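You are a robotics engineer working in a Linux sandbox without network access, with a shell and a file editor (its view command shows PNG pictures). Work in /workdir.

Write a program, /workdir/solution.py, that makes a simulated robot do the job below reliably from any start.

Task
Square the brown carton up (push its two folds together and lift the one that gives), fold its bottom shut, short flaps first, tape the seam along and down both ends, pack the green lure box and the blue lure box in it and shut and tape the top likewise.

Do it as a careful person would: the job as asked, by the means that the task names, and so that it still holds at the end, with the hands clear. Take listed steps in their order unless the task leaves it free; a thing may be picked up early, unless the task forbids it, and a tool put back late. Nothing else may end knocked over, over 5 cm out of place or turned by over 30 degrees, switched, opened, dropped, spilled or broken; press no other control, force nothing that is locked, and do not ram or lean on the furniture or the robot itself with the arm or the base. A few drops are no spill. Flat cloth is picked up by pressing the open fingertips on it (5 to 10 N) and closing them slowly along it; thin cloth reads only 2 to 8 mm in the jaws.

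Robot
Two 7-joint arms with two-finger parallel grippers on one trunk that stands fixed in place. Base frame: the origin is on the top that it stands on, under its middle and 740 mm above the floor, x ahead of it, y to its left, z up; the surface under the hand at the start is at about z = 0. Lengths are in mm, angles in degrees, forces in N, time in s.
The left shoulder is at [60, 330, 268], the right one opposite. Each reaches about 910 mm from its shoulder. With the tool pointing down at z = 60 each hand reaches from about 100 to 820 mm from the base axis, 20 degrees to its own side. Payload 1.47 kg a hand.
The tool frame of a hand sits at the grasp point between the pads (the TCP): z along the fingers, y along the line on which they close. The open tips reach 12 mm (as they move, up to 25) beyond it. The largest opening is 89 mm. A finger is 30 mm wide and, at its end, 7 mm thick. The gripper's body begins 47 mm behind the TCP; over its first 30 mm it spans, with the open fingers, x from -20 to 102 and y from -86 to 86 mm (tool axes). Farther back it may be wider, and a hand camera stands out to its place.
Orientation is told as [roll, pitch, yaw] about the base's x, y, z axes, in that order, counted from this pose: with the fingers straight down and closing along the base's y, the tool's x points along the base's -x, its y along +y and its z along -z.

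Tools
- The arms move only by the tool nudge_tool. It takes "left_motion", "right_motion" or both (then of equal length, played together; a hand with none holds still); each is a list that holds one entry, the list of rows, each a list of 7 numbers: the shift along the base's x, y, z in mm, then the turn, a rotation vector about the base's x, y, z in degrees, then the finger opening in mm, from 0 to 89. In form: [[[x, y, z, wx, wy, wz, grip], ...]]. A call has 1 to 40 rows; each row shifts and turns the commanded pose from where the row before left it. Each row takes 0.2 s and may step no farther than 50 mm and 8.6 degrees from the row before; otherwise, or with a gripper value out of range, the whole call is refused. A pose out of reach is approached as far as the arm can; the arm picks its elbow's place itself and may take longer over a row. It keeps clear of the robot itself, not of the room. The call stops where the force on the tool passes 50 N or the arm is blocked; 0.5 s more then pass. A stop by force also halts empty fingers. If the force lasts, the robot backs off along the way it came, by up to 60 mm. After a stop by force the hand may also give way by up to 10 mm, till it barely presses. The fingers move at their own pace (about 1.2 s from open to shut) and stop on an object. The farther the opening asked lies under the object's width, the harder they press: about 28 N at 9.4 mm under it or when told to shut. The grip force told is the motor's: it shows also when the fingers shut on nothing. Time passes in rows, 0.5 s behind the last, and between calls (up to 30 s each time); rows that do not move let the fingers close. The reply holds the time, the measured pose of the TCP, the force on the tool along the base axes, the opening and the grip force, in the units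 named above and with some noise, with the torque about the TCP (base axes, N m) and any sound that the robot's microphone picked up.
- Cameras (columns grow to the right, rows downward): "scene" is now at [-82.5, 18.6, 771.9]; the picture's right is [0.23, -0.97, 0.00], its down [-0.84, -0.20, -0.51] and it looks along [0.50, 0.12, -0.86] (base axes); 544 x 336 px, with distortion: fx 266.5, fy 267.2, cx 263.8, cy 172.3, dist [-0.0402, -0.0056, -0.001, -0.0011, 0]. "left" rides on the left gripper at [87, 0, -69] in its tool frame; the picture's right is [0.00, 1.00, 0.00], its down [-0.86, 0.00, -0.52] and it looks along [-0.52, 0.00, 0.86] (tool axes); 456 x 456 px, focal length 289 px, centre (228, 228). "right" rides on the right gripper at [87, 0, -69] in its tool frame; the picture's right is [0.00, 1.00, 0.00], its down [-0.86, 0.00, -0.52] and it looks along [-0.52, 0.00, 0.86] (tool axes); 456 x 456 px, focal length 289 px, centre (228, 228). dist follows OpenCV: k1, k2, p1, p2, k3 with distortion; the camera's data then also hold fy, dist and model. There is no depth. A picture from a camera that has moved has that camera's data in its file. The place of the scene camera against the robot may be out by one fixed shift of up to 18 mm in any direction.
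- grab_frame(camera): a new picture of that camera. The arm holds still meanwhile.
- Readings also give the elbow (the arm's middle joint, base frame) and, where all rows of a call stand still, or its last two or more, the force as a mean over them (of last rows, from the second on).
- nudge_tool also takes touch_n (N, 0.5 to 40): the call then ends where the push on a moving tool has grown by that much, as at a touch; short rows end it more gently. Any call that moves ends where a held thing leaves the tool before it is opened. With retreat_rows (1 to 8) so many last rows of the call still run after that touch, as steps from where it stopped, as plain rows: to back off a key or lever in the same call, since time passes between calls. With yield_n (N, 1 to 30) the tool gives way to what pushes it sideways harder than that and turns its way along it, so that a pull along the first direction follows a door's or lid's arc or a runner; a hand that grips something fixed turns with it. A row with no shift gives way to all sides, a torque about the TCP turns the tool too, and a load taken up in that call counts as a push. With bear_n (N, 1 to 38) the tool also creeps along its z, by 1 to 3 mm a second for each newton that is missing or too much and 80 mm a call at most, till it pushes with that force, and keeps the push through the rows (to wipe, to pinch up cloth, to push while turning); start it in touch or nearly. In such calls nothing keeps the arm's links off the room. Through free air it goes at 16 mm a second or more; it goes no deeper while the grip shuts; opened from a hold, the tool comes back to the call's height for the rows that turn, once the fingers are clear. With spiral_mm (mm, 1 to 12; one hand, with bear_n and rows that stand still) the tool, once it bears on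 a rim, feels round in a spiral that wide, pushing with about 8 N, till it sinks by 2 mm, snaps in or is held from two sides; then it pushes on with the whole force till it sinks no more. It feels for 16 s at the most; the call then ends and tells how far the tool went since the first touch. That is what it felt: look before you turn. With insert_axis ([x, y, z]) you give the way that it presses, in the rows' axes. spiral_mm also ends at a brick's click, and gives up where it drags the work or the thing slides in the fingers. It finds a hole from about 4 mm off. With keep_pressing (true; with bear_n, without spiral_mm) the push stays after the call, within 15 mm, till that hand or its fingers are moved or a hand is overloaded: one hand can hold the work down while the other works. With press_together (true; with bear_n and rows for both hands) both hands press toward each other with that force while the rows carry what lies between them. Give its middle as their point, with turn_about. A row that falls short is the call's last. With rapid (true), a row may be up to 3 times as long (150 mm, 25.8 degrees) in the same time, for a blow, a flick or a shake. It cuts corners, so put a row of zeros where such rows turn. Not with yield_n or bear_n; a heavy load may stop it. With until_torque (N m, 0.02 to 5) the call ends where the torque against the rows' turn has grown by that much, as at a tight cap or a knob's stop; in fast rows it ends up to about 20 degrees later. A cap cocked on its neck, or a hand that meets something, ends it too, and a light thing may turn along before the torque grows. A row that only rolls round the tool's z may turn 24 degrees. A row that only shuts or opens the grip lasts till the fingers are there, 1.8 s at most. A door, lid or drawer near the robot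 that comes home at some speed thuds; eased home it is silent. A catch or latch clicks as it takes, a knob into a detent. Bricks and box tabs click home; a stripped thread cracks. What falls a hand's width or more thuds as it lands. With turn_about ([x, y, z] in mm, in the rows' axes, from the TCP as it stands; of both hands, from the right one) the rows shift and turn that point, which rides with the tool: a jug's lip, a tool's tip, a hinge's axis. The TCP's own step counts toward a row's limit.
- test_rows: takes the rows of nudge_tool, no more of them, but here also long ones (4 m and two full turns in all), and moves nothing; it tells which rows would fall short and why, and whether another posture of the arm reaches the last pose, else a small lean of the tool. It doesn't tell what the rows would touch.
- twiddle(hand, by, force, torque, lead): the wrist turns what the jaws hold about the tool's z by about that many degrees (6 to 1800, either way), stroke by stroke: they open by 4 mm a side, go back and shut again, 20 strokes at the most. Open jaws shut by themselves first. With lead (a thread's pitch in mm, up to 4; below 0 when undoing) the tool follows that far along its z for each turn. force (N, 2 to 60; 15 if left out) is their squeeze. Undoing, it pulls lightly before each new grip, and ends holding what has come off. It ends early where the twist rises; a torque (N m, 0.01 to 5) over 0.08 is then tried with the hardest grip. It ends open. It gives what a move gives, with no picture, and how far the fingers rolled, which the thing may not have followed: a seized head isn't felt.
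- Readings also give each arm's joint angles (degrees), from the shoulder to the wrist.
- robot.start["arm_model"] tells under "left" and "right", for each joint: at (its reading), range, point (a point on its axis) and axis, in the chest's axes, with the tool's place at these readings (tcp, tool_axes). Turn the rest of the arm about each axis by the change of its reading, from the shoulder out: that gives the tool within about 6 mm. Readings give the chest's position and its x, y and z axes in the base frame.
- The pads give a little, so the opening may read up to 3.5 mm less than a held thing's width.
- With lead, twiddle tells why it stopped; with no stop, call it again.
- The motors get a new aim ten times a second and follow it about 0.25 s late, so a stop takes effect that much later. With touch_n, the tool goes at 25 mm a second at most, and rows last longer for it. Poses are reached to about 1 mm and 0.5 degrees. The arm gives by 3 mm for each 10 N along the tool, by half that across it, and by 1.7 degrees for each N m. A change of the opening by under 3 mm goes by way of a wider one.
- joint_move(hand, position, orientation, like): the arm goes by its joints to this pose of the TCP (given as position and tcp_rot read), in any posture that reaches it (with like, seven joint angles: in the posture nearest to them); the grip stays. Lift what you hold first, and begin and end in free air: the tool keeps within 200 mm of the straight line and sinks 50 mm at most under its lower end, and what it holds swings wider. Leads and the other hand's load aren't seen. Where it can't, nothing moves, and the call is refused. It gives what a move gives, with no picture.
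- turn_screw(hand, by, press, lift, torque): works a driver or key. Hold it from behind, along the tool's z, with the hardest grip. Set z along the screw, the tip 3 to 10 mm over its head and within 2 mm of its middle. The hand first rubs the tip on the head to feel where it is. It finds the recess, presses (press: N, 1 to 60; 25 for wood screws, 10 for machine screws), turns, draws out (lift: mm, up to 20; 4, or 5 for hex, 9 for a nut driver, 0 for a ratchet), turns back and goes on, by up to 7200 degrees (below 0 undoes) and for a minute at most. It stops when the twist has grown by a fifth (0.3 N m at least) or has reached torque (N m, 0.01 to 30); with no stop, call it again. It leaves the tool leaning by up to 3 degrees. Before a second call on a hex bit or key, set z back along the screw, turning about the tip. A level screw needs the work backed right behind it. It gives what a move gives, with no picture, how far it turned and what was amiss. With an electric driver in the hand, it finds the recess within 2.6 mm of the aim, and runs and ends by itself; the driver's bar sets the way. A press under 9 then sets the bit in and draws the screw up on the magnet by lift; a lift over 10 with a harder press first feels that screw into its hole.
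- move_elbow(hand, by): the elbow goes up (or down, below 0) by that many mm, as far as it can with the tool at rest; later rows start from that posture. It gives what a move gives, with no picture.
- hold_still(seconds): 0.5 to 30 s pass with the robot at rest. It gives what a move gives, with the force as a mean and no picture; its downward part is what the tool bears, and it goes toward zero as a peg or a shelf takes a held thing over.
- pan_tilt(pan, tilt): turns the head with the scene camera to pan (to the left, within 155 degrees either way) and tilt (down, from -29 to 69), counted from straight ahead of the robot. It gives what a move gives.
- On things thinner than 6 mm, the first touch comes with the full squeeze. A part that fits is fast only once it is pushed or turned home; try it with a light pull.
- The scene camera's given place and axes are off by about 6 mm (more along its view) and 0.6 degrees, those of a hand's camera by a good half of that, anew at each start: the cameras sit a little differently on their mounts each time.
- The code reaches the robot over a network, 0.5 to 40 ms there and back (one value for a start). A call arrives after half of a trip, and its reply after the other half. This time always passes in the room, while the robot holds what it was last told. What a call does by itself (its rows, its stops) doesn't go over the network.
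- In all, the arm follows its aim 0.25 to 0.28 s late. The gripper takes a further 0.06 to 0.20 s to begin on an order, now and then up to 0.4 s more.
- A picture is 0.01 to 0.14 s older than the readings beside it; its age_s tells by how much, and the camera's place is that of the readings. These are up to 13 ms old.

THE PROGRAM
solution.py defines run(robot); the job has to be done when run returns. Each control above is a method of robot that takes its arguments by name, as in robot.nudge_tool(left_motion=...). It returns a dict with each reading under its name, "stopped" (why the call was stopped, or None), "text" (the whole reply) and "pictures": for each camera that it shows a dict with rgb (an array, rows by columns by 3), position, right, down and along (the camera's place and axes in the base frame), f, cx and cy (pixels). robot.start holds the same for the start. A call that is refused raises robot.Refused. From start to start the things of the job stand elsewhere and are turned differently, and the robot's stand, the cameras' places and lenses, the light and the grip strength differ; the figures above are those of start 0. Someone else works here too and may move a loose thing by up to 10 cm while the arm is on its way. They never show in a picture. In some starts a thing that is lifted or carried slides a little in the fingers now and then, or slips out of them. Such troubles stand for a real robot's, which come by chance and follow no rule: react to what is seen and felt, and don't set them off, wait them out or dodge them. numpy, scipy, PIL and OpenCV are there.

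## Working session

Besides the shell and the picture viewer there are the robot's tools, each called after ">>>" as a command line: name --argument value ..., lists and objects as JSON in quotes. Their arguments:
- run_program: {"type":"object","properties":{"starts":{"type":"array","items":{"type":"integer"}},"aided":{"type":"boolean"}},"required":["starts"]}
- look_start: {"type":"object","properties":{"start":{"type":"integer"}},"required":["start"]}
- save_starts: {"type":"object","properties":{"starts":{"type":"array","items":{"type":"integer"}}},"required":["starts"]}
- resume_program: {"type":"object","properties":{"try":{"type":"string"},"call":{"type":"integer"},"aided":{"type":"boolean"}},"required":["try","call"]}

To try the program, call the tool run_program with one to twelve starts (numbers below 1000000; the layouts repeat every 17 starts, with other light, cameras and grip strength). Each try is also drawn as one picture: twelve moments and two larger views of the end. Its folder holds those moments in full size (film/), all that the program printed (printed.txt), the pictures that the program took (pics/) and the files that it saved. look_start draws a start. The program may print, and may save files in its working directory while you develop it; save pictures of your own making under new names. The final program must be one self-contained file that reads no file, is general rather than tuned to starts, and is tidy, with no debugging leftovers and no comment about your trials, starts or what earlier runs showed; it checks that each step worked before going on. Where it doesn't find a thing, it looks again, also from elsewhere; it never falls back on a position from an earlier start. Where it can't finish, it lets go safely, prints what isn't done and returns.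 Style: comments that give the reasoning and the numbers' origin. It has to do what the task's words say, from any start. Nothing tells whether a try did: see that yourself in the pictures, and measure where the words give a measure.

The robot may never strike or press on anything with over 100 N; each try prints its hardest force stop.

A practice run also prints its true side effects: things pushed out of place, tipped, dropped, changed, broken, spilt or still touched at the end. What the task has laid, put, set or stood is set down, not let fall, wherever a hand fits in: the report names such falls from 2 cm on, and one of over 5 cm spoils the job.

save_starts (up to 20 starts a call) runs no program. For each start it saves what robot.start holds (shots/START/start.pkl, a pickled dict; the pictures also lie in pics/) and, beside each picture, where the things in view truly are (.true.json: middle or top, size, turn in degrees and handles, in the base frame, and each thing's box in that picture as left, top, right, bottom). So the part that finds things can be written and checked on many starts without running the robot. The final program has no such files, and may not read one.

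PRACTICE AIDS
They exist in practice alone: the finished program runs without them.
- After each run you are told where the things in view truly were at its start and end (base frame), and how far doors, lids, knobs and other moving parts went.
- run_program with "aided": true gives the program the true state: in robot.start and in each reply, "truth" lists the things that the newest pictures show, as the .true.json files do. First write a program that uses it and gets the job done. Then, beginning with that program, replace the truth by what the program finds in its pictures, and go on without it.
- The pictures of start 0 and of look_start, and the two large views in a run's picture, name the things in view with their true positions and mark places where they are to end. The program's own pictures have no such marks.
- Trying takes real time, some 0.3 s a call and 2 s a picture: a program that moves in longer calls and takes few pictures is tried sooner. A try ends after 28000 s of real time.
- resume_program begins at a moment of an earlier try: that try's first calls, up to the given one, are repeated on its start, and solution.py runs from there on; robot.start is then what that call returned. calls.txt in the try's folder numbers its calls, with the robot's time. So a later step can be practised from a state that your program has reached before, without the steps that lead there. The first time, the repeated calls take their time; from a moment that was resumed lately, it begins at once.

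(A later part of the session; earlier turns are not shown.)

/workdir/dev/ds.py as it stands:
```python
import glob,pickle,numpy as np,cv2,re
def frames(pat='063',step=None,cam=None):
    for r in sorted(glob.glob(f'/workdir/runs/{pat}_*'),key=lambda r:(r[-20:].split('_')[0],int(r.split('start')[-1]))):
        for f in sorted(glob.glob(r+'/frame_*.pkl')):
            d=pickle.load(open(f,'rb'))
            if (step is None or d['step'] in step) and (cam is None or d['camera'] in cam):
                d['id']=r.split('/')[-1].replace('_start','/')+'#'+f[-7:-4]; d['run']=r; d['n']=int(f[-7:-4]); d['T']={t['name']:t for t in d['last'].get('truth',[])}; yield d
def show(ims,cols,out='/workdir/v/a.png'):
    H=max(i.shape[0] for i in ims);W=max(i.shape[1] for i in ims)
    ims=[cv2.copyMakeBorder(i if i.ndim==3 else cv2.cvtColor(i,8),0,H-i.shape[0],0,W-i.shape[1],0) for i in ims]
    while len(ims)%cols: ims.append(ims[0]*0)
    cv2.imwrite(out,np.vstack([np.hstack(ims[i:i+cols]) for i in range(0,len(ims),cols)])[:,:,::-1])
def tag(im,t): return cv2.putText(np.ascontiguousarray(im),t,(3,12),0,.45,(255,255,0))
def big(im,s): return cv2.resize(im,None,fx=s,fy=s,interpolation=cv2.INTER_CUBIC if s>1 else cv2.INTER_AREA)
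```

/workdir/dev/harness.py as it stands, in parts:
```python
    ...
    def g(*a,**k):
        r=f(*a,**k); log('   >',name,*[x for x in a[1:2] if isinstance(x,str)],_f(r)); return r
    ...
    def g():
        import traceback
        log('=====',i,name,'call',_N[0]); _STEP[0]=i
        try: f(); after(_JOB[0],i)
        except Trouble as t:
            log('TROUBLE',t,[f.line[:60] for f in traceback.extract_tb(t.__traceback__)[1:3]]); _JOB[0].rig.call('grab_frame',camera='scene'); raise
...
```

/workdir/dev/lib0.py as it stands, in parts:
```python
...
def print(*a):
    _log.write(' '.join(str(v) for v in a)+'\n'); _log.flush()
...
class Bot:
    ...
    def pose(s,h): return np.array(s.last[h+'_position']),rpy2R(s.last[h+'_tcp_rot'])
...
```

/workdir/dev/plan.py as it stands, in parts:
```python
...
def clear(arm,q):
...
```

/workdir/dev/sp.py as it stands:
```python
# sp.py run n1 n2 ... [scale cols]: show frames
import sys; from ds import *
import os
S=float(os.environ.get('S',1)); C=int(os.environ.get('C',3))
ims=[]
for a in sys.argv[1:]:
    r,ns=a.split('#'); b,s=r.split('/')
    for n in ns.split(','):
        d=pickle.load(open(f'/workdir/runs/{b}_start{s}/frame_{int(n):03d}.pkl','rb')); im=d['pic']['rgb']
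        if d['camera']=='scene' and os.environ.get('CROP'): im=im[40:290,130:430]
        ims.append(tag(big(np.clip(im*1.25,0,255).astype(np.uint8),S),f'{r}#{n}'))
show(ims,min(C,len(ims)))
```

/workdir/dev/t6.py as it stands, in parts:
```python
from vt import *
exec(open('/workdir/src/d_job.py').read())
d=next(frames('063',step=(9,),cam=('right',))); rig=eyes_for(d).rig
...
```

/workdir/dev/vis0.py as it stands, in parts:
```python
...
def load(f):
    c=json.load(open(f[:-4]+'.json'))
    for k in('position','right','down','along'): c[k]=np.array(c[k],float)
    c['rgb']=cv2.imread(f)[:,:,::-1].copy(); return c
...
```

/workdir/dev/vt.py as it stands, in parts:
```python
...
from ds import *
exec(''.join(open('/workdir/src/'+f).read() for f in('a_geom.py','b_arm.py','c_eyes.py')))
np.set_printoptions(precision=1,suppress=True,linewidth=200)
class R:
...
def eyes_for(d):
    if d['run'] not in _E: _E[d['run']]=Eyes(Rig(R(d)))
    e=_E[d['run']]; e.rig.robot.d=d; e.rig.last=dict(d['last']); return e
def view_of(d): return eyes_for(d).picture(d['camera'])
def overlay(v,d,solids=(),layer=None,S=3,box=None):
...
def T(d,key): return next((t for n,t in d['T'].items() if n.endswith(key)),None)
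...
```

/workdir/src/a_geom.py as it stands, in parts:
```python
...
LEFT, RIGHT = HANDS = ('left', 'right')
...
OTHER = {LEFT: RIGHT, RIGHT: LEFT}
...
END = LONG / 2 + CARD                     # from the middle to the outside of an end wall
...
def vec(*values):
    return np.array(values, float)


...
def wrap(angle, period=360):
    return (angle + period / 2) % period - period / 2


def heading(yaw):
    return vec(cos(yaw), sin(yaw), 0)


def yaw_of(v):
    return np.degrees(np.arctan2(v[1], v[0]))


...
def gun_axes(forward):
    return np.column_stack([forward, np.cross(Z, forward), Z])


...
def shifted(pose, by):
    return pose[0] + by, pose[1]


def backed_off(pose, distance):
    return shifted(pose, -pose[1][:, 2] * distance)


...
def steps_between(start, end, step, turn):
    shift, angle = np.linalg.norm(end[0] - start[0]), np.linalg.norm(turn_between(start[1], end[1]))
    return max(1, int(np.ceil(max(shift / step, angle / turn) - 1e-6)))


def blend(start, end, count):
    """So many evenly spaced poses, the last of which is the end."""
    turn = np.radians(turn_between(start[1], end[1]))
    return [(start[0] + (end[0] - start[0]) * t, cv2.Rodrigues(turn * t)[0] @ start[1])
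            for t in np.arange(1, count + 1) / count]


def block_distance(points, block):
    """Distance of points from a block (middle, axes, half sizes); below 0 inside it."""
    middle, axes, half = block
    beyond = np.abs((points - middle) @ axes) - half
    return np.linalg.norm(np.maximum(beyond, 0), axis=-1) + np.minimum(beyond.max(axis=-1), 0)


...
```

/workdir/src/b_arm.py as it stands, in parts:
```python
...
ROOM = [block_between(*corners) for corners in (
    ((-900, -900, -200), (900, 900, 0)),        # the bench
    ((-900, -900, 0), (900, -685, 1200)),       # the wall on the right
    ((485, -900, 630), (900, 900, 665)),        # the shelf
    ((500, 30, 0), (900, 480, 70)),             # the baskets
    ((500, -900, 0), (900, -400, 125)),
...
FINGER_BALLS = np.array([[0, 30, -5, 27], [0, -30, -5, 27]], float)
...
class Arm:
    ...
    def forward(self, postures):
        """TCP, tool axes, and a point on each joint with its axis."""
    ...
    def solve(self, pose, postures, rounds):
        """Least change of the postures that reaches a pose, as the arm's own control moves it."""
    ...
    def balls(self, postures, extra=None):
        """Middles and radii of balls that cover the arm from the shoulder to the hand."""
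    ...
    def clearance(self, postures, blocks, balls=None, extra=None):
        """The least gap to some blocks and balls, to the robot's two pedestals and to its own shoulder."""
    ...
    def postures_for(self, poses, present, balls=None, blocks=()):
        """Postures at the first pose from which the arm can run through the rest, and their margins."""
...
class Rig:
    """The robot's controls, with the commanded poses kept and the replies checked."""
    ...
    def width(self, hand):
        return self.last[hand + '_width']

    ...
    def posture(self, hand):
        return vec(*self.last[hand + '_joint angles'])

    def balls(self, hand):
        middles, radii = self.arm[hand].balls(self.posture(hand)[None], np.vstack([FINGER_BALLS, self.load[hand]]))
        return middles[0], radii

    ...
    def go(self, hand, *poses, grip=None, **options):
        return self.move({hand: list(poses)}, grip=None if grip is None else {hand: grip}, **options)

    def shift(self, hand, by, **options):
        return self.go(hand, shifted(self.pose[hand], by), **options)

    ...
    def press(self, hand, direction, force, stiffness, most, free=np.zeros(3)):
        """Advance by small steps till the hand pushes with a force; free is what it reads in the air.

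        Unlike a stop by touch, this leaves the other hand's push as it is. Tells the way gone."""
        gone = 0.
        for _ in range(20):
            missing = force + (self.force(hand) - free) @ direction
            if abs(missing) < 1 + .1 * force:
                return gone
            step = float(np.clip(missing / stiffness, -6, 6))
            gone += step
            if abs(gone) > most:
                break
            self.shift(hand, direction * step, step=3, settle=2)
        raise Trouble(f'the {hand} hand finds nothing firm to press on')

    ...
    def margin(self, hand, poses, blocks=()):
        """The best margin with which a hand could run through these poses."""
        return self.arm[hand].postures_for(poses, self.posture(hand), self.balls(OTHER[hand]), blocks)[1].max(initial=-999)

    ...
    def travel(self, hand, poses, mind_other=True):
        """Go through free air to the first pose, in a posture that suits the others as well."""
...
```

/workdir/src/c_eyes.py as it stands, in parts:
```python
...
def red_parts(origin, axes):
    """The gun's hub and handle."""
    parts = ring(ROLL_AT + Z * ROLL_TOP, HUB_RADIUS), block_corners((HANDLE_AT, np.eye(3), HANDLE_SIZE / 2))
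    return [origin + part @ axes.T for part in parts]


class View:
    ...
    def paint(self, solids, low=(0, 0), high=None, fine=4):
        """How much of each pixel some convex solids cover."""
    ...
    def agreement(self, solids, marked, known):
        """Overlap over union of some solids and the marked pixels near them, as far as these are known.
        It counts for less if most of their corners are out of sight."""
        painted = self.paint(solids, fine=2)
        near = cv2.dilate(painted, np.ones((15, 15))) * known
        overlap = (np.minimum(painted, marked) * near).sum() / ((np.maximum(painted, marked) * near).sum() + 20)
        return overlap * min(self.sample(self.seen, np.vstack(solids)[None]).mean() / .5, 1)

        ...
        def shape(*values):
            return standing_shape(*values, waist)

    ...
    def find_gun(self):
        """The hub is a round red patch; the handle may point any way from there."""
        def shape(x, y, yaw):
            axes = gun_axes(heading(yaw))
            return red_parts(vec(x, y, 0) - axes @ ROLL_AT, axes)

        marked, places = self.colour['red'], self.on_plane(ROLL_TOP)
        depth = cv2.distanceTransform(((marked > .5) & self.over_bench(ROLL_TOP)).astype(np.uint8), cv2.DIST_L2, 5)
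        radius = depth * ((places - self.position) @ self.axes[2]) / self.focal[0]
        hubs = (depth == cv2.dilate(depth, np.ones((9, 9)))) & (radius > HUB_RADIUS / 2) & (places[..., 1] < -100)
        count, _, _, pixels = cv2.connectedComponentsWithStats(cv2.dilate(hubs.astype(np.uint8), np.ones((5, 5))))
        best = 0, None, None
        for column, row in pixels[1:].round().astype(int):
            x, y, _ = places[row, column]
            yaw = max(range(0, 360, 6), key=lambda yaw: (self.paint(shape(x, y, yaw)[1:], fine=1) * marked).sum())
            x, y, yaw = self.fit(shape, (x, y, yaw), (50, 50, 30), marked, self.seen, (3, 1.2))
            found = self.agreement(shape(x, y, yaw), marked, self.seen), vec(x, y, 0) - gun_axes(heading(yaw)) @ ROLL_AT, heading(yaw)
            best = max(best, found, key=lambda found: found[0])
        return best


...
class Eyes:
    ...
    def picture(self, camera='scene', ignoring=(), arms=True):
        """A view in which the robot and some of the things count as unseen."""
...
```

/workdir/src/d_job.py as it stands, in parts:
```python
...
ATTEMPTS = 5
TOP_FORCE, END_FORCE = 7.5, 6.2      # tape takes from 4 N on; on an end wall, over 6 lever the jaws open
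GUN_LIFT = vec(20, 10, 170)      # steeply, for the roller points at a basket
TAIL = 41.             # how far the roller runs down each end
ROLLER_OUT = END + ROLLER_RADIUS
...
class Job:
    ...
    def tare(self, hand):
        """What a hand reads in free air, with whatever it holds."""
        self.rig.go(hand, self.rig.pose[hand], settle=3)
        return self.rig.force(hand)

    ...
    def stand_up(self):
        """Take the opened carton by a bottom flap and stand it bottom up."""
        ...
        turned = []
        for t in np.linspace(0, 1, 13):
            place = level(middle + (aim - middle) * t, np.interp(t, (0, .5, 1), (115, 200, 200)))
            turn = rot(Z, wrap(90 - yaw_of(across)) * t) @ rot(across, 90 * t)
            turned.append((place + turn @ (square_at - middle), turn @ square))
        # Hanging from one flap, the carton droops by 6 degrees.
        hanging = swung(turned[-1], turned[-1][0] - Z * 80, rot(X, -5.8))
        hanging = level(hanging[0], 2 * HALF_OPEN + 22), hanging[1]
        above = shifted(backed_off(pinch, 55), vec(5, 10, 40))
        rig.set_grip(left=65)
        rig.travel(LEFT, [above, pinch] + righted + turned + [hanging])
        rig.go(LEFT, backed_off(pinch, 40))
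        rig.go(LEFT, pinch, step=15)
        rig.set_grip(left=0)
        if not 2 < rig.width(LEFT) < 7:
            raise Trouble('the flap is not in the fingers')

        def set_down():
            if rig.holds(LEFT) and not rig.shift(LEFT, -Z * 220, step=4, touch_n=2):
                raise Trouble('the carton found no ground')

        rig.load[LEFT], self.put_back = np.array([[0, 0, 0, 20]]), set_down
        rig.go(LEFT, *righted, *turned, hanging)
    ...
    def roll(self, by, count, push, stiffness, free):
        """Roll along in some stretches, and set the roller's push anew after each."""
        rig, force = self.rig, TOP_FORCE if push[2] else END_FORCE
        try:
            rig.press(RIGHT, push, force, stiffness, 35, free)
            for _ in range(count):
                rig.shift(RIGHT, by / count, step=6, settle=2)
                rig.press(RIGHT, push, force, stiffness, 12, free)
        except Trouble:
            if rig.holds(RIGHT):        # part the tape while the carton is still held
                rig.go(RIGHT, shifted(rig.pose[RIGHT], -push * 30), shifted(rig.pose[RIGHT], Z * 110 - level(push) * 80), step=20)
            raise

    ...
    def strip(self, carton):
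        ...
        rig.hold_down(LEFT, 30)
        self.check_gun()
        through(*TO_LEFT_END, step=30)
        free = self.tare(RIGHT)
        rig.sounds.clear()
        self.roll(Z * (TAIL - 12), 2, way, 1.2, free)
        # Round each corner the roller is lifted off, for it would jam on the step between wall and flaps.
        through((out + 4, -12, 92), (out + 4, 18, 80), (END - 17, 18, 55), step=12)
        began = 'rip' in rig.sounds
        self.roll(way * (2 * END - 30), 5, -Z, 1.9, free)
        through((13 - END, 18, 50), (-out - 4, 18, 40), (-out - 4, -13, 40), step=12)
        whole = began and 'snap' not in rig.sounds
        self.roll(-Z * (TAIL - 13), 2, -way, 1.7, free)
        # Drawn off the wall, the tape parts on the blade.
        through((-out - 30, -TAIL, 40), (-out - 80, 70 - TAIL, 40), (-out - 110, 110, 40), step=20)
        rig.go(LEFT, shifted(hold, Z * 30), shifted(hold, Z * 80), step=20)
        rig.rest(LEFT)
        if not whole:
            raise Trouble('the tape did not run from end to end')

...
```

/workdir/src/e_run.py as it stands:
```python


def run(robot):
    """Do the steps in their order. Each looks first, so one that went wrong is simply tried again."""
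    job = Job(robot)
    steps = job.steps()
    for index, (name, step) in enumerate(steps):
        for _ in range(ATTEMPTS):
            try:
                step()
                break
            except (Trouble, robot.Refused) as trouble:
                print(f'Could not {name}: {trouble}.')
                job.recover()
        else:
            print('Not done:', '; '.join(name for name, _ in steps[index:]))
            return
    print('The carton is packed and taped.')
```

```bash
cd /workdir; for r in 065_start17 065_start22 066_start17 066_start20 066_start27 066_start26; do echo $r;  awk '/^===== 12/{p=1} p' runs/$r/log.txt | grep "nudge R" | awk '{y=$0; sub(/.*R \[ */,"",y); split(y,a,/[] ]+/); f=$0; sub(/.*F\[ */,"",f); split(f,b,/[] ]+/); s=$0; sub(/.* g[0-9]+ */,"",s); if((a[2]>105&&a[2]<150&&a[3]<275)||(a[2]<-270&&a[2]>-305&&a[3]<230)) printf "%s/%s F%s %s| ",a[2],a[3],b[2],s; if(a[2]<-380&&a[3]>330) print s}' ; echo; done 2>&1 | cut -c1-520
```

```text
065_start17
#441 783s nudge R [ 344 -478  345] F[-0.4  0.5 -0.5] w59.6   

065_start22
#321 612s nudge R [ 345 -477  344] F[-0.2  0.3 -0.2] w59.8   
138/239 F-0.6 | 138/240 F0.3 | 132/239 F-0.5 | 128/240 F1.7 | 124/241 F4.3 rip  | 122/241 F4.8 | 120/242 F5.8 | 118/242 F6.9 | 118/255 F5.1 rip  | 116/255 F6.5 | 116/270 F5.4 rip  | 114/270 F6.3 | -294/226 F0.4 | -290/225 F-1.8 | -287/226 F-1.7 | -285/226 F-3.7 rip  | -283/226 F-5.4 | -283/226 F-5.9 | -282/212 F-5.4 rip  | -281/212 F-6.6 | -281/198 F-7.1 rip snap rip  | snap  

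066_start17
#379 720s nudge R [ 345 -478  344] F[-0.2  0.5  0.5] w59.9   
141/241 F-0.2 | 141/241 F-0.1 | 135/242 F0.4 | 130/241 F-0.3 | 126/242 F3. | 124/243 F3.6 | 123/242 F3.6 rip  | 121/242 F4.6 | 121/257 F4.7 rip  | 121/271 F4.4 rip  | 120/273 F5.3 | -294/225 F0.8 | -291/226 F-0.4 | -288/226 F-1.4 | -285/227 F-2.4 | -284/227 F-3.8 rip  | -282/228 F-5.1 | -282/214 F-5.8 rip  | -282/199 F-5.4 rip snap rip  | snap  

066_start20
#367 677s nudge R [ 345 -478  344] F[ 0.1 -0.1 -0.3] w59.4   
142/239 F0.8 | 141/239 F-0.8 | 136/240 F0. | 133/240 F0.2 | 130/241 F2.2 | 127/241 F3. | 126/242 F4.2 rip  | 126/255 F4.2 rip  | 126/270 F3.6 rip  | 125/270 F4.6 | -291/225 F0.7 | -286/225 F-0.8 | -284/226 F-1.8 | -281/225 F-3.6 rip  | -280/225 F-5.7 | -280/211 F-5.9 rip  | -280/198 F-5.2 rip snap rip  | -279/197 F-5.9 | snap  
#463 828s nudge R [ 345 -478  344] F[ 0.3  0.5 -0.1] w49.5   

066_start27
#368 691s nudge R [ 345 -478  345] F[-0.3 -1.1 -1.3] w59.8   
149/242 F-0.3 | 148/241 F-0.2 | 142/240 F0.2 | 137/241 F-0.4 | 132/241 F2.3 | 130/242 F4.3 rip  | 129/243 F3.7 | 128/243 F5. | 128/256 F4.3 | 127/256 F4.9 | 127/271 F5.9 rip  | -286/226 F0.3 | -283/226 F0. | -280/226 F-0.2 | -276/226 F-3.8 | -275/226 F-3.8 rip  | -274/226 F-6. | -274/212 F-5.3 rip  | -275/198 F-4. rip  | -274/198 F-5. | snap  
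#484 872s nudge R [ 345 -478  344] F[0.2 0.1 0.1] w49.3   
#502 892s nudge R [ 345 -478  344] F[ 0.4 -0.3  0.6] w49.3   
#520 911s nudge R [ 344 -478  344] F[-0.1 -0.2  0. ] w49.3   
#538 931s nudge R [ 345 -479  344] F[ 0.5 -0.4  0. ] w49.3   
#556 953s nudge R [ 344 -478  345] F[-0.9 -0.7 -0.3] w49.3   

066_start26
#344 656s nudge R [ 345 -478  345] F[-0.8  0.5  0.2] w59.7   
145/239 F0.9 | 144/240 F-0.3 | 138/241 F0. | 132/240 F0.8 | 129/240 F3.6 | 128/241 F4.6 rip  | 127/255 F4.6 snap rip  | 126/270 F4. rip  | 125/271 F5.2 | -293/226 F-0.2 | -290/226 F-0.6 | -287/226 F-2.7 | -285/225 F-4.1 rip  | -285/225 F-5.2 | -284/212 F-6.6 | -284/198 F-5.5 rip snap rip  | snap  
#436 803s nudge R [ 344 -478  344] F[ 0.7  0.1 -0.4] w59.6   
146/241 F1. | 146/240 F-0.5 | 141/240 F0.1 | 137/241 F0.4 | 131/240 F2.4 | 130/241 F2.9 | 127/241 F3.2 | 126/242 F4.8 rip  | 124/256 F6.1 snap rip  | 125/270 F4.2 rip  | -290/226 F-0.7 | -287/226 F-1.5 | -284/227 F-4.5 rip  | -284/227 F-4.7 | -283/226 F-8.1 rip  | -283/212 F-6.1 | -283/197 F-6.5 rip snap rip  | snap  
#504 913s nudge R [ 345 -478  344] F[-0.1  0.4 -0.8] w59.4   
148/239 F0.8 | 148/238 F-1. | 142/240 F-0.2 | 138/240 F0. | 134/240 F1.7 | 131/241 F3.1 | 130/241 F3.3 | 129/242 F4. | 128/254 F3.1 | 127/255 F4.6 rip  | 127/270 F4.8 | -288/225 F-2.6 | -286/226 F-4.6 rip  | -285/226 F-6. | -284/212 F-6.1 | -285/197 F-5. rip snap rip  | -284/197 F-4.7 | -283/197 F-5.9 | snap  
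#585 1045s nudge R [ 344 -478  345] F[0.3 0.8 0.9] w49.5   
```

```bash
cd /workdir; for s in 18 21 23 20; do echo == $s; awk '/^===== 2/{p=1} /^===== 4/{p=0} p' runs/066_start$s/log.txt | awk '/TROUBLE/{n++} n<1' | awk '/^===== 3/{q=1} q' | grep -v "find_lure" | sed 's/blue@[^ ]* //; s/green@[^ ]* //; s/redt@[^ ]*//' | uniq -f2 | cut -c1-150 | head -20; done
```

```text
== 18
===== 3 stand it bottom up call 73
#74 155s pic scene brown@[315,-20,2]y-89t0 bw:127.9 
   > find_standing (0.84 262.11 -75.64 79.95 26.09 -0.36 3.91 1.21)
   > find_lying (0.95 [318.   88.1   0. ] y90.1 53.72)
#75 155s pic scene brown@[315,-20,2]y-89t0 bw:127.9 
   > find_lying (0.95 [318.   88.2   0. ] y90.2 53.60)
#78 162s nudge L [302 446 331] F[0.9 0.1 0.5] w64.7   
#79 164s joint L [177  15 162] F[-1.4  0.   1.2] w64.7 q[ 41   2  49 130 -32  82  97]   
#80 166s nudge L [180  14 110] F[-0.4  0.1 -0.2] w64.7   
#81 167s nudge L [201  32  82] F[ 0.8  0.1 -0.1] w64.7   
#82 168s nudge L [201  32  84] F[0.4 2.7 7.3] w7.0 g27   
== 21
===== 3 stand it bottom up call 92
#93 176s pic scene brown@[315,-16,2]y-90t0 bw:118.5 
   > find_standing (0.85 274.98 -54.50 90.88 9.98 -1.31 0.36 6.40)
   > find_lying (0.92 [318.5  96.    0. ] y89.5 62.38)
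#94 176s pic scene brown@[315,-16,2]y-90t0 bw:118.5 
   > find_lying (0.92 [317.7  96.    0. ] y89.8 62.49)
#97 183s nudge L [302 445 331] F[ 0.2  0.5 -0.1] w64.6   
#98 186s joint L [177  40 172] F[-0.5  0.4 -0.6] w64.6 q[ 87  -7   2 138 -31  78  96]   
#99 187s nudge L [180  36 122] F[ 0.2 -0.7  0.1] w64.6   
#100 188s nudge L [202  53  91] F[-1.6 -0.8  0.5] w64.6   
#101 190s nudge L [202  53  91] F[-0.4 -0.5  0.1] w0.0 g22   
== 23
===== 3 stand it bottom up call 83
#84 169s pic scene brown@[329,-7,2]y-93t0 bw:123.8 
   > find_standing (0.84 273.79 -58.36 80.16 23.96 1.00 3.31 2.44)
   > find_lying (0.95 [335.2 102.1   0. ] y87.0 58.55)
#85 169s pic scene brown@[329,-7,2]y-93t0 bw:123.8 
   > find_lying (0.95 [335.3 102.1   0. ] y87.0 58.60)
#88 176s nudge L [302 446 330] F[ 1.2  0.5 -0.5] w65.2   
#89 179s joint L [190  45 167] F[0.3 0.8 0.2] w65.2 q[ 93  -6  -4 138 -34  79  93]   
#90 180s nudge L [197  42 117] F[-1.3 -0.1  1.3] w65.2   
#91 181s nudge L [217  58  88] F[-0.2 -0.4  1.2] w65.7   
#92 182s nudge L [217  58  88] F[-0.4 -0.1  0.1] w0.0 g20   
== 20
===== 3 stand it bottom up call 99
#100 196s pic scene brown@[317,-17,2]y-92t0 bw:117.5 
   > find_standing (0.82 276.42 -57.14 91.18 11.96 0.29 0.58 4.15)
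   > find_lying (0.88 [323.2  93.    0. ] y87.9 64.36)
#101 196s pic scene brown@[317,-17,2]y-92t0 bw:117.5 
   > find_lying (0.88 [323.2  92.9   0. ] y87.9 64.43)
#104 204s nudge L [302 445 330] F[-0.4 -0.1  0. ] w64.7   
#105 206s joint L [180  46 175] F[-0.2  0.5  0.3] w64.7 q[ 89 -11   1 141 -32  76  96]   
#106 207s nudge L [183  42 123] F[ 0.2 -0.3  0.1] w64.7   
#107 208s nudge L [204  57  93] F[ 0.  -0.4  0.8] w64.7   
#108 210s nudge L [205  59  94] F[0.8 3.3 7.4] w5.8 g27   
#109 215s nudge L [273  86 260] F[ 0.5 -0.3 -0.4] w3.5 g26   
#110 216s nudge L [274  86 252] F[ 0.4 -0.1 -0.3] w3.5 g25 {'touch_n': 2} STOP row 4 (left hand): the force on the tool changed by as much as w 
#111 218s nudge L [273  86 251] F[ 0.  -0.9 -0.4] w50.5   
#112 219s nudge L [294  85 352] F[0.7 0.9 0.3] w50.5   
#113 222s joint L [301 445 331] F[ 0.3 -0.3  0.4] w50.5 q[ 32 -56 -33 133 -27  96   7]   
#114 222s pic scene brown@[197,-26,119]y-73t90 
   > find_standing (0.90 276.71 -26.95 107.45 17.61 1.97 0.33 -0.57)
   > find_lying (0.77 [422.9  -5.6   0. ] y7.1 80.92)
```

```bash
cd /workdir; sed -n '/^#101 /,/^#108 /p' runs/066_start21/log.txt | cut -c1-170; cd dev; CROP=1 S=1.5 python3 sp.py 066/21#94,102 066/23#93 066/18#83 066/20#101 066/21#106; python3 - <<'E'
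import pickle
for s,n in ((21,94),(21,102),(23,85),(23,93),(18,75),(18,83),(20,101)):
    d=pickle.load(open(f'/workdir/runs/066_start{s}/frame_{n:03d}.pkl','rb'))
    print(s,n,[(t['name'][13:],t.get('centre',t.get('top')),t.get('now',t.get('yaw'))) for t in d['last']['truth'] if 'brown' in t['name'] and ('wall' in t['name'] or 'left bottom' in t['name'] or t['name']=='brown carton')])
E
```

```text
#101 190s nudge L [202  53  91] F[-0.4 -0.5  0.1] w0.0 g22   
TROUBLE the flap is not in the fingers ["raise Trouble('the flap is not in the fingers')"]
#102 190s pic scene blue@[106,224,16]y7t0 brown@[340,38,2]y-108t0 bw:151.3 green@[72,121,16]y0t0 redt@[222,-504,29]y16t0
#103 192s nudge L [192  47 292] F[-0.9  0.5 -0.4] w0.0 g22   
#104 194s joint L [301 446 330] F[0.3 0.6 0. ] w0.0 g22 q[ 32 -56 -33 133 -27  96   7]   
===== 3 stand it bottom up call 104
#105 194s pic scene blue@[106,224,16]y7t0 brown@[338,38,2]y-107t0 green@[72,121,16]y0t0 redt@[222,-504,29]y16t0
   > find_standing (0.85 260.15 -32.23 72.48 30.42 2.68 4.33 2.49)
   > find_lying (0.95 [373.8 144.1   0. ] y72.1 32.32)
#106 194s pic scene blue@[106,224,16]y7t0 brown@[338,38,2]y-107t0 green@[72,121,16]y0t0 redt@[222,-504,29]y16t0
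   > find_lure green (0.87 [ 72.7 128.6  16. ] y-2.0)
#107 194s pic scene blue@[106,224,16]y7t0 brown@[338,38,2]y-107t0 green@[72,121,16]y0t0 redt@[222,-504,29]y16t0
   > find_lure blue (0.82 [107.  232.9  16. ] y7.0)
#108 194s pic scene blue@[106,224,16]y7t0 brown@[338,38,2]y-107t0 green@[72,121,16]y0t0 redt@[222,-504,29]y16t0
21 94 [('', [315.0, -16.0, 2.0], -90.0), ('back wall', [316.0, -87.0, 137.0], 118.5)]
21 102 [('', [340.0, 38.0, 2.0], -108.0), ('left bottom flap', [280.0, 105.0, 41.0], 0.1), ('left wall', [354.0, 81.0, 41.0], 28.7), ('back wall', [299.0, -87.0, 78.0], 151.3)]
23 85 [('', [329.0, -7.0, 2.0], -93.0), ('back wall', [325.0, -90.0, 130.0], 123.8)]
23 93 [('left bottom flap', [298.0, 107.0, 39.0], 0.5), ('left wall', [371.0, 82.0, 40.0], 27.1), ('back wall', [313.0, -86.0, 74.0], 152.9)]
18 75 [('', [315.0, -20.0, 2.0], -89.0), ('back wall', [317.0, -112.0, 124.0], 127.9)]
18 83 [('left bottom flap', [246.0, 49.0, 63.0], 3.1), ('left wall', [323.0, 48.0, 65.0], 52.4), ('back wall', [317.0, -109.0, 125.0], 127.7)]
20 101 [('', [317.0, -17.0, 2.0], -92.0), ('back wall', [315.0, -86.0, 139.0], 117.5)]
```

View /workdir/v/a.png

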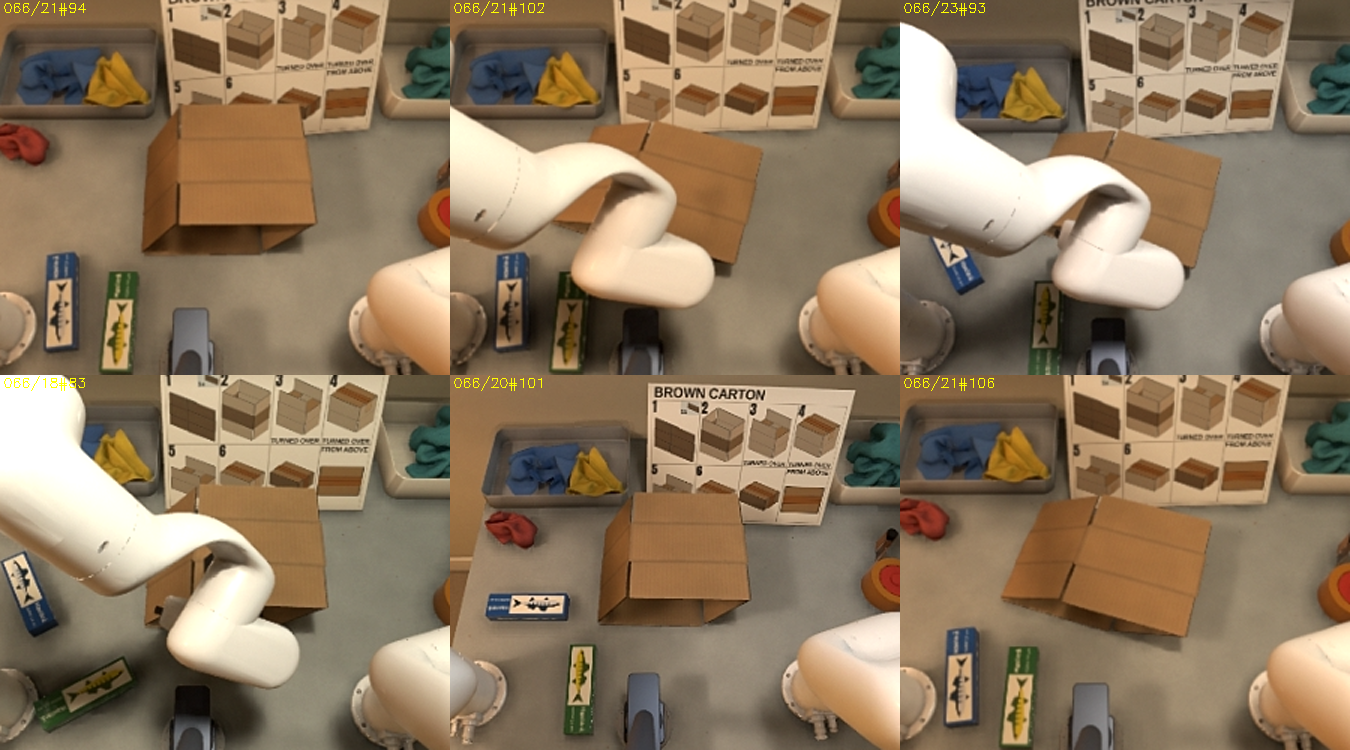

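```bash
cd /workdir/dev; cat > t9.py <<'E'
from vt import *
for s,n,q in ((21,96,[87,-7,2,138,-31,78,96]),(23,87,[93,-6,-4,138,-34,79,93]),(20,103,[89,-11,1,141,-32,76,96])):
    d=pickle.load(open(f'/workdir/runs/066_start{s}/frame_{n:03d}.pkl','rb')); rig=Rig(R(d)); arm=rig.arm[LEFT]
    print(s,d['things']['carton'][0],d['things']['carton'][2])
    q0=rig.posture(LEFT); qs=q0+(vec(*q)-q0)*np.linspace(0,1,11)[:,None]
    m,r=arm.balls(qs,FINGER_BALLS); g=block_distance(m,d['things']['carton'])-r
    print(np.c_[arm.forward(qs)[0],g.min(1),g.argmin(1)][4:].round())
E
python3 t9.py; grep -n "^#9[2-9]" ../runs/066_start21/log.txt | cut -c1-140; sed -n 95,104p ../runs/066_start21/calls.txt | cut -c1-200; ls ../runs/066_start21/film
```

```text
21 [317.1 -89.   71.3] [119.3 185.   71.3]
[[348. 264. 303. 181.  24.]
 [340. 215. 288. 138.  24.]
 [323. 168. 270. 100.  24.]
 [298. 125. 249.  70.  24.]
 [265.  88. 225.  46.  24.]
 [226.  59. 199.  19.  24.]
 [182.  38. 171.  -1.  24.]]
23 [325.6 -82.4  68.5] [119.3 185.   68.5]
[[350. 267. 299. 180.  24.]
 [343. 219. 284. 137.  24.]
 [327. 172. 266. 100.  24.]
 [303. 130. 246.  71.  24.]
 [272.  92. 223.  48.  24.]
 [234.  62. 198.  22.  24.]
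 [192.  40. 171.   5.  24.]]
20 [316.3 -91.9  72.4] [119.3 185.   72.4]
[[346. 262. 302. 180.  24.]
 [337. 213. 287. 137.  24.]
 [320. 167. 270.  98.  24.]
 [294. 125. 249.  69.  24.]
 [261.  89. 227.  46.  24.]
 [222.  60. 202.  21.  24.]
 [178.  40. 176.   8.  24.]]
129:#92 176s pic scene blue@[106,224,16]y7t0 brown@[315,-16,2]y-90t0 bw:118.5 green@[72,121,16]y0t0 redt@[222,-504,29]y16t0
132:#93 176s pic scene blue@[106,224,16]y7t0 brown@[315,-16,2]y-90t0 bw:118.5 green@[72,121,16]y0t0 redt@[222,-504,29]y16t0
135:#94 176s pic scene blue@[106,224,16]y7t0 brown@[315,-16,2]y-90t0 bw:118.5 green@[72,121,16]y0t0 redt@[222,-504,29]y16t0
137:#95 176s pic scene blue@[106,224,16]y7t0 brown@[315,-16,2]y-90t0 bw:118.5 green@[72,121,16]y0t0 redt@[222,-504,29]y16t0
139:#96 176s pic scene blue@[106,224,16]y7t0 brown@[315,-16,2]y-90t0 bw:118.5 green@[72,121,16]y0t0 redt@[222,-504,29]y16t0
141:#97 183s nudge L [302 445 331] F[ 0.2  0.5 -0.1] w64.6   
142:#98 186s joint L [177  40 172] F[-0.5  0.4 -0.6] w64.6 q[ 87  -7   2 138 -31  78  96]   
143:#99 187s nudge L [180  36 122] F[ 0.2 -0.7  0.1] w64.6   
95 180.1 s grab_frame
96 180.3 s grab_frame
97 180.5 s grab_frame
98 183.0 s nudge_tool
99 185.8 s joint_move
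100 186.7 s nudge_tool
101 187.8 s nudge_tool
102 189.5 s nudge_tool
103 189.5 s grab_frame
104 191.9 s nudge_tool
00_0s.png
01_24s.png
02_61s.png
03_74s.png
04_104s.png
05_173s.png
06_190s.png
07_197s.png
08_206s.png
09_209s.png
10_214s.png
11_216s.png
```

```bash
cd /workdir; awk '/^===== 13/{n++} n==1' runs/066_start27/log.txt | sed 's/blue@[^ ]* //; s/green@[^ ]* //; s/brown@[^ ]*//' | cut -c1-150 | head -24; awk '/TROUBLE/{n++} n<1' runs/066_start23/log.txt | tail -12 | cut -c1-150;  grep -A1 TROUBLE runs/066_start23/log.txt | head -2 | cut -c1-150
```

```text
===== 13 put the tape gun back call 471
#472 858s pic right  redt@[268,-508,29]y13t0
   > find_gun (0.49 [ 392.5 -587.7    0. ] y-52.6)
#473 861s joint R [ 191 -480  326] F[ 0.6 -0.3 -0.6] w54.9 q[-35 -82 -23 155  -2  81 -43]   
#474 861s pic right  redt@[268,-508,29]y13t0
   > find_gun (0.90 [ 268.4 -509.3    0. ] y14.5)
#475 863s joint R [ 345 -478  345] F[-0.1 -0.3  0.1] w54.9 q[ 14 -37 -29 125 -16  87  -8]   
#476 863s pic right  redt@[268,-508,29]y13t0
   > find_gun (0.49 [ 393.5 -586.9    0. ] y-52.0)
#477 865s joint R [ 191 -480  326] F[0.4 0.3 0.6] w54.9 q[-35 -82 -23 155  -2  81 -43]   
#478 865s pic right  redt@[268,-508,29]y13t0
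   > find_gun (0.90 [ 268.7 -509.8    0. ] y14.5)
#479 866s joint R [ 345 -479  344] F[-0.2 -0.4 -0.3] w54.9 q[ 14 -37 -29 125 -16  86  -8]   
#480 866s pic right  redt@[268,-508,29]y13t0
   > find_gun (0.49 [ 392.1 -588.1    0. ] y-52.5)
#481 869s joint R [ 192 -480  326] F[ 0.1  0.1 -0.6] w54.9 q[-35 -82 -23 156  -2  81 -43]   
#482 869s pic right  redt@[268,-508,29]y13t0
   > find_gun (0.90 [ 268.5 -509.1    0. ] y14.4)
#483 871s joint R [ 345 -478  344] F[-0.5  0.7  0. ] w54.9 q[ 14 -37 -29 126 -16  86  -8]   
#484 872s nudge R [ 345 -478  344] F[0.2 0.1 0.1] w49.3   
#485 874s joint R [ 302 -490  147] F[ 0.4  0.1 -0.2] w49.3 q[ 34 -64 -61 154 -53  78  -3]   
#486 874s pic right  redt@[268,-508,29]y13t0 rtf:89.7
   > find_gun (0.63 [ 333.7 -514.4    0. ] y128.2)
TROUBLE the tape gun is not where it was ['self.slide_gun(self.gun_home)', '_, start, end, _ = way_for(*self.reach_gun(lambda *place: wa']
   > find_lure blue (0.83 [198.3 280.4  16. ] y34.0)
   > parking_place green ([ 70. 105.  16.] y0.0)
#17 24s pic scene blue@[218,293,16]y-147t0 bw:178.0 green@[229,78,16]y-177t0 redt@[183,-488,29]y-12t0
   > find_lure green (0.92 [214.5  65.1  16. ] y3.0)
   > plan_lure green (25.71 left y-177.0 14 ([100.8 105.   37.4] ..))
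#18 29s nudge L [301 446 330] F[ 0.3 -0.3  0. ] w80.0   
#19 32s joint L [245  67 157] F[0.1 0.1 0.2] w80.0 q[139 -87 -69 139 -58  97 -73]   
#20 32s pic left blue@[218,293,16]y-147t0 brown@[231,-86,2]y-88t0 bw:178.0 green@[229,78,16]y-177t0 redt@[183,-488,29]y-12t0
   > lure_below left ([231.9  76.   16. ] y3.0)
#21 32s nudge L [265  77  82] F[ 0.4 -0.2  0.1] w80.0   
#22 35s nudge L [264  78  37] F[ 0.8 -0.8 -0.9] w80.0 {'touch_n': 6}  
#23 36s nudge L [263  78  38] F[0.4 0.  0.1] w0.0 g18   
TROUBLE the green lure box is not in the fingers ['fold, across = self.place_flat()', 'self.make_room([flat_block(*place) for place in self.drag_wa']
#24 36s pic scene blue@[218,293,16]y-147t0 brown@[231,-86,2]y-88t0 bw:178.0 green@[137,59,16]y-176t0 redt@[183,-488,29]y-12t0
```

```bash
cd /workdir/dev; cat > t10.py <<'E'
from vt import *
import sys
ims=[]
for a in sys.argv[1:]:
    r,ns=a.split('#'); b,s=r.split('/')
    for n in ns.split(','):
        d=pickle.load(open(f'/workdir/runs/{b}_start{s}/frame_{int(n):03d}.pkl','rb')); d['run']=r; d['id']=a; d['T']={t['name']:t for t in d['last'].get('truth',[])}
        e=eyes_for(d); e.correction,e.bench=d['cal']; v=e.picture(d['camera']); sc,o,f=v.find_gun(); print(n,sc,o,f is not None and yaw_of(f),T(d,'tape gun')['centre'],T(d,'tape gun')['yaw'])
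        ims.append(overlay(v,d,red_parts(o,gun_axes(f)) if o is not None else (),None,2))
show(ims,3)
E
python3 t10.py 066/27#472,474,486
```

```text
472 0.48986995 [ 392.5 -587.7    0. ] -52.61279121362602 [268.0, -508.0, 29.0] 13.0
474 0.8996167 [ 268.4 -509.3    0. ] 14.452925775271936 [268.0, -508.0, 29.0] 13.0
486 0.6299288 [ 333.7 -514.4    0. ] 128.22527151415855 [268.0, -508.0, 29.0] 13.0
```

View /workdir/v/a.png

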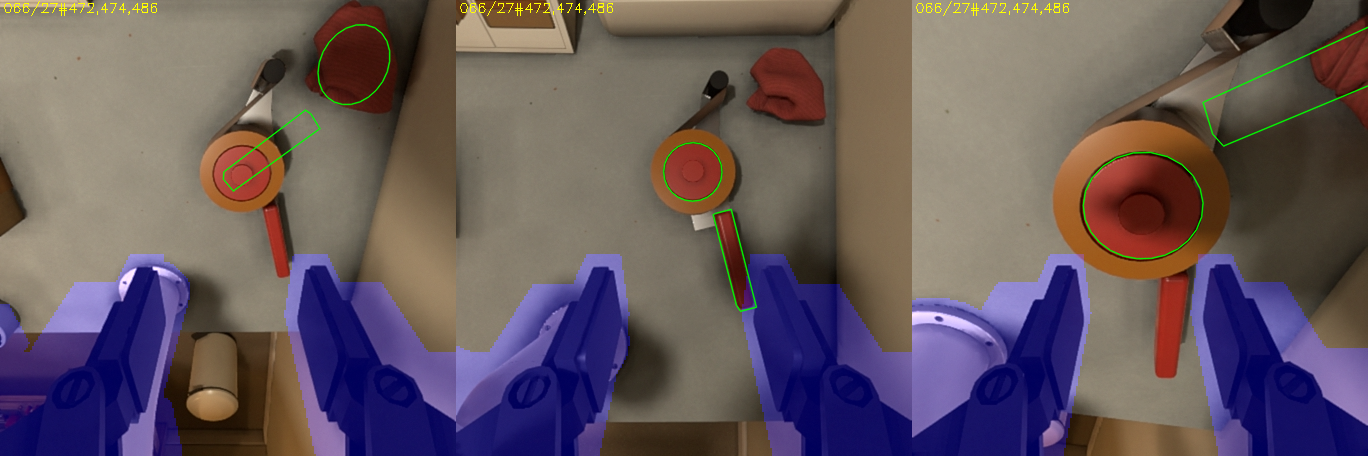

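```bash
cd /workdir; cat > dev/ed.py <<'E'
A,B,C,D,E_=['/workdir/src/'+f for f in('a_geom.py','b_arm.py','c_eyes.py','d_job.py','e_run.py')]
def sub(f,a,b,n=1):
    s=open(f).read(); assert s.count(a)>=1,('missing',a); assert n==0 or s.count(a)==n,(a,s.count(a)); open(f,'w').write(s.replace(a,b))
E
cd dev; python3 - <<'E'
from ed import *
sub(C,"yaw = max(range(0, 360, 6), key=lambda yaw: (self.paint(shape(x, y, yaw)[1:], fine=1) * marked).sum())",
      "yaw = max(range(0, 360, 4), key=lambda yaw: self.agreement(shape(x, y, yaw)[1:], marked, self.seen))")
sub(D,"TAIL = 41.             # how far the roller runs down each end",
      "TAIL = 36.             # how far the roller runs down each end; with the tape's free end that makes the leaflet's 50")
sub(D,"TOP_FORCE, END_FORCE = 7.5, 6.2 ","TOP_FORCE, END_FORCE = 7.5, 6.6 ")
sub(D,"self.rig.go(hand, self.rig.pose[hand], settle=3)","self.rig.go(hand, self.rig.pose[hand], settle=6)")
sub(B,"self.shift(hand, direction * step, step=3, settle=2)","self.shift(hand, direction * step, step=3, settle=3)")
sub(D,"""            rig.press(RIGHT, push, force, stiffness, 35, free)
""","""            rig.press(RIGHT, push, force, stiffness, 35, free)
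            for _ in range(3):      # tape rips off the roll as soon as it has taken
                if 'rip' not in rig.sounds:
                    rig.shift(RIGHT, push, settle=3)
""")
sub(D,"rig.shift(RIGHT, by / count, step=6, settle=2)","rig.shift(RIGHT, by / count, step=6, settle=3)")
sub(D,"""        began = 'rip' in rig.sounds
        self.roll(way * (2 * END - 30), 5, -Z, 1.9, free)
""","""        began, heard = rig.sounds[-1:] == ['rip'], len(rig.sounds)
        self.roll(way * (2 * END - 30), 5, -Z, 1.9, free)
""")
sub(D,"""        whole = began and 'snap' not in rig.sounds
        self.roll(-Z * (TAIL - 13), 2, -way, 1.7, free)
""","""        whole = began and 'snap' not in rig.sounds[heard:]
        rig.sounds.clear()
        self.roll(-Z * (TAIL - 13), 2, -way, 1.7, free)
        whole = whole and rig.sounds[:1] == ['rip']
""")
sub(D,"""        above = shifted(backed_off(pinch, 55), vec(5, 10, 40))
""","""        before = shifted(backed_off(pinch, 40), -ahead * 10)      # the inner finger must pass the top flap's edge
        above = shifted(backed_off(before, 10), across * 15 + Z * 45)
""")
sub(D,"""        rig.travel(LEFT, [above, pinch] + righted + turned + [hanging])
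        rig.go(LEFT, backed_off(pinch, 40))
""","""        rig.travel(LEFT, [above, before, pinch] + righted + turned + [hanging])
        rig.go(LEFT, before)
""")
sub(D,"if not 2 < rig.width(LEFT) < 7:","if not 2 < rig.width(LEFT) < 12:")
E
python3 t10.py 066/27#472,474,486; cat > t11.py <<'E'
from vt import *
E=[]
for d in list(frames('063',cam=['right']))+list(frames('06[56]',cam=['right'])):
    t=T(d,'tape gun')
    if not t or t['centre'][2]>35 or d['last']['right_grip_force']>10 and d['last']['right_width']>5: continue
    if abs(d['pic']['position'][1]-t['centre'][1])>150: continue
    v=view_of(d); t0=time.process_time(); sc,o,f=v.find_gun(); dt=time.process_time()-t0
    if o is None: print(d['id'],'none'); continue
    e=np.r_[sc,(o-t['centre'])[:2],wrap(yaw_of(f)-t['yaw']),dt]; E.append(e)
    if sc<.7 or np.abs(e[1:3]).max()>8 or abs(e[3])>2.5: print(d['id'],e)
E=np.array(E); print(len(E),np.percentile(E,[0,5,50,95,100],axis=0).round(2).tolist())
E
python3 t11.py | tail -22
cat > t12.py <<'E'
from vt import *
exec(open('/workdir/src/d_job.py').read())
d=pickle.load(open('/workdir/runs/066_start21/frame_096.pkl','rb'))
for x in (305,320,335):
  for opened,yaw in ((45,90),(52,86),(62,94),(70,90)):
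    j=Job(R(d)); j.eyes.stands=lambda:False; j.make_room=lambda:0; j.eyes.lying=lambda opened=0,o=opened:(vec(x,97,0),heading(yaw),o); j.rig.set_grip=lambda **k:0
    def tr(hand,poses): print(x,opened,yaw,round(j.rig.margin(hand,poses),1),round(j.rig.margin(hand,poses[:3]),1),end=' | '); raise Trouble
    j.rig.travel=tr
    try: j.stand_up()
    except Trouble: pass
  print()
E
python3 t12.py
```

```text
472 0.8838384 [ 267.9 -509.6    0. ] 13.86284177837419 [268.0, -508.0, 29.0] 13.0
474 0.900169 [ 268.4 -509.3    0. ] 14.541361207749437 [268.0, -508.0, 29.0] 13.0
486 0.9143489 [ 268.6 -509.3    0. ] 14.050300090625807 [268.0, -508.0, 29.0] 13.0
066/19#345 [   0.5  224.2 -178.4   16.1    0.2]
066/19#346 [ 0.9 -5.7  3.5  3.5  0.2]
281 [[0.55, -7.35, -178.36, -0.94, 0.07], [0.78, -5.96, -4.8, -0.5, 0.08], [0.86, -0.16, -0.89, 0.13, 0.16], [0.94, 4.21, 4.78, 1.55, 0.23], [0.96, 224.2, 5.49, 16.08, 0.3]]
305 45 90 -6.6 24.5 | 305 52 86 -20.1 -4.7 | 305 62 94 -1.5 15.1 | 305 70 90 -8.8 -8.8 | 
320 45 90 6.2 14.7 | 320 52 86 -6.8 1.2 | 320 62 94 11.7 11.7 | 320 70 90 6.2 6.2 | 
335 45 90 16.9 18.8 | 335 52 86 6.6 6.6 | 335 62 94 25.0 25.0 | 335 70 90 21.1 21.1 | 
```

```bash
cd /workdir/dev; cat > why.py <<'E'
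def why(rig,hand,poses):
    arm=rig.arm[hand]; starts,m=arm.postures_for(poses,rig.posture(hand),rig.balls(OTHER[hand]))
    q=starts[m.argmax()][None]; out=[]
    path=[(0,poses[0])]+[(i+1,p) for i,(a,b) in enumerate(zip(poses,poses[1:])) for p in blend(a,b,steps_between(a,b,35,10))]
    for i,p in path:
        b=q; q,e=arm.solve(p,q,4); lim=np.minimum(q-arm.low,arm.high-q)[0]; mid,r=arm.balls(q)
        g=np.array([block_distance(mid[0],bl)-r for bl in ROOM]); g[:,:2]=999; c=arm.clearance(q,ROOM)[0]
        k=np.unravel_index(g.argmin(),g.shape)
        out.append(min((3*lim.min(),f'{i}:lim{lim.argmin()+1}'),(110-2.5*np.abs(q-b).max(),f'{i}:jump'),(c,f'{i}:room{k[0]}b{k[1]}' if c>=g.min()-.01 else f'{i}:self'))+(q[0].round().astype(int),))
    return out
E
cat > t12.py <<'E'
from vt import *
exec(open('/workdir/src/d_job.py').read()); exec(open('why.py').read())
d=pickle.load(open('/workdir/runs/066_start21/frame_096.pkl','rb'))
for x in (305,320):
  for opened,yaw in ((45,90),(52,86),(62,94),(70,90)):
    j=Job(R(d)); j.eyes.stands=lambda:False; j.make_room=lambda:0; j.eyes.lying=lambda opened=0,o=opened:(vec(x,97,0),heading(yaw),o); j.rig.set_grip=lambda **k:0
    def tr(hand,poses):
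        w=why(j.rig,hand,poses); print(x,opened,yaw,w[0][2],' '.join(f'{b}={a:.0f}' for a,b,_ in w if a<18)); raise Trouble
    j.rig.travel=tr
    try: j.stand_up()
    except Trouble: pass
E
python3 t12.py | cut -c1-250
```

```text
305 45 90 [ 20   7  75 132 -33  84 103] 0:room9b14=-7 1:room9b14=3 1:room9b14=9 8:lim4=16
305 52 86 [ 96  -4   0 137 -30  81  97] 0:room9b14=-20 1:room9b14=-18 1:room9b14=-15 2:room9b14=0 2:room9b15=15 3:room9b15=12 4:room9b15=11 5:room9b15=14 8:lim4=16
305 62 94 [ 93  -5  -1 135 -28  82 101] 0:room9b14=-1 1:room9b14=2 1:room9b14=5
305 70 90 [ 70 -21  23 148 -24  73  96] 0:room9b15=-9 1:room9b15=-8 1:room9b15=-7 2:room9b15=7
320 45 90 [ 18   6  75 132 -34  83 101] 0:room9b14=6 1:room9b14=16 8:lim4=16
320 52 86 [ 93  -4   1 138 -32  80  96] 0:room9b14=-7 1:room9b14=-4 1:room9b14=-1 2:room9b14=14 8:lim4=17
320 62 94 [ 92  -5  -2 135 -29  81 100] 0:room9b14=12 1:room9b14=15 1:room9b14=18
320 70 90 [ 57 -24  32 148 -21  70  91] 0:room9b15=6 1:room9b15=7 1:room9b15=8
```

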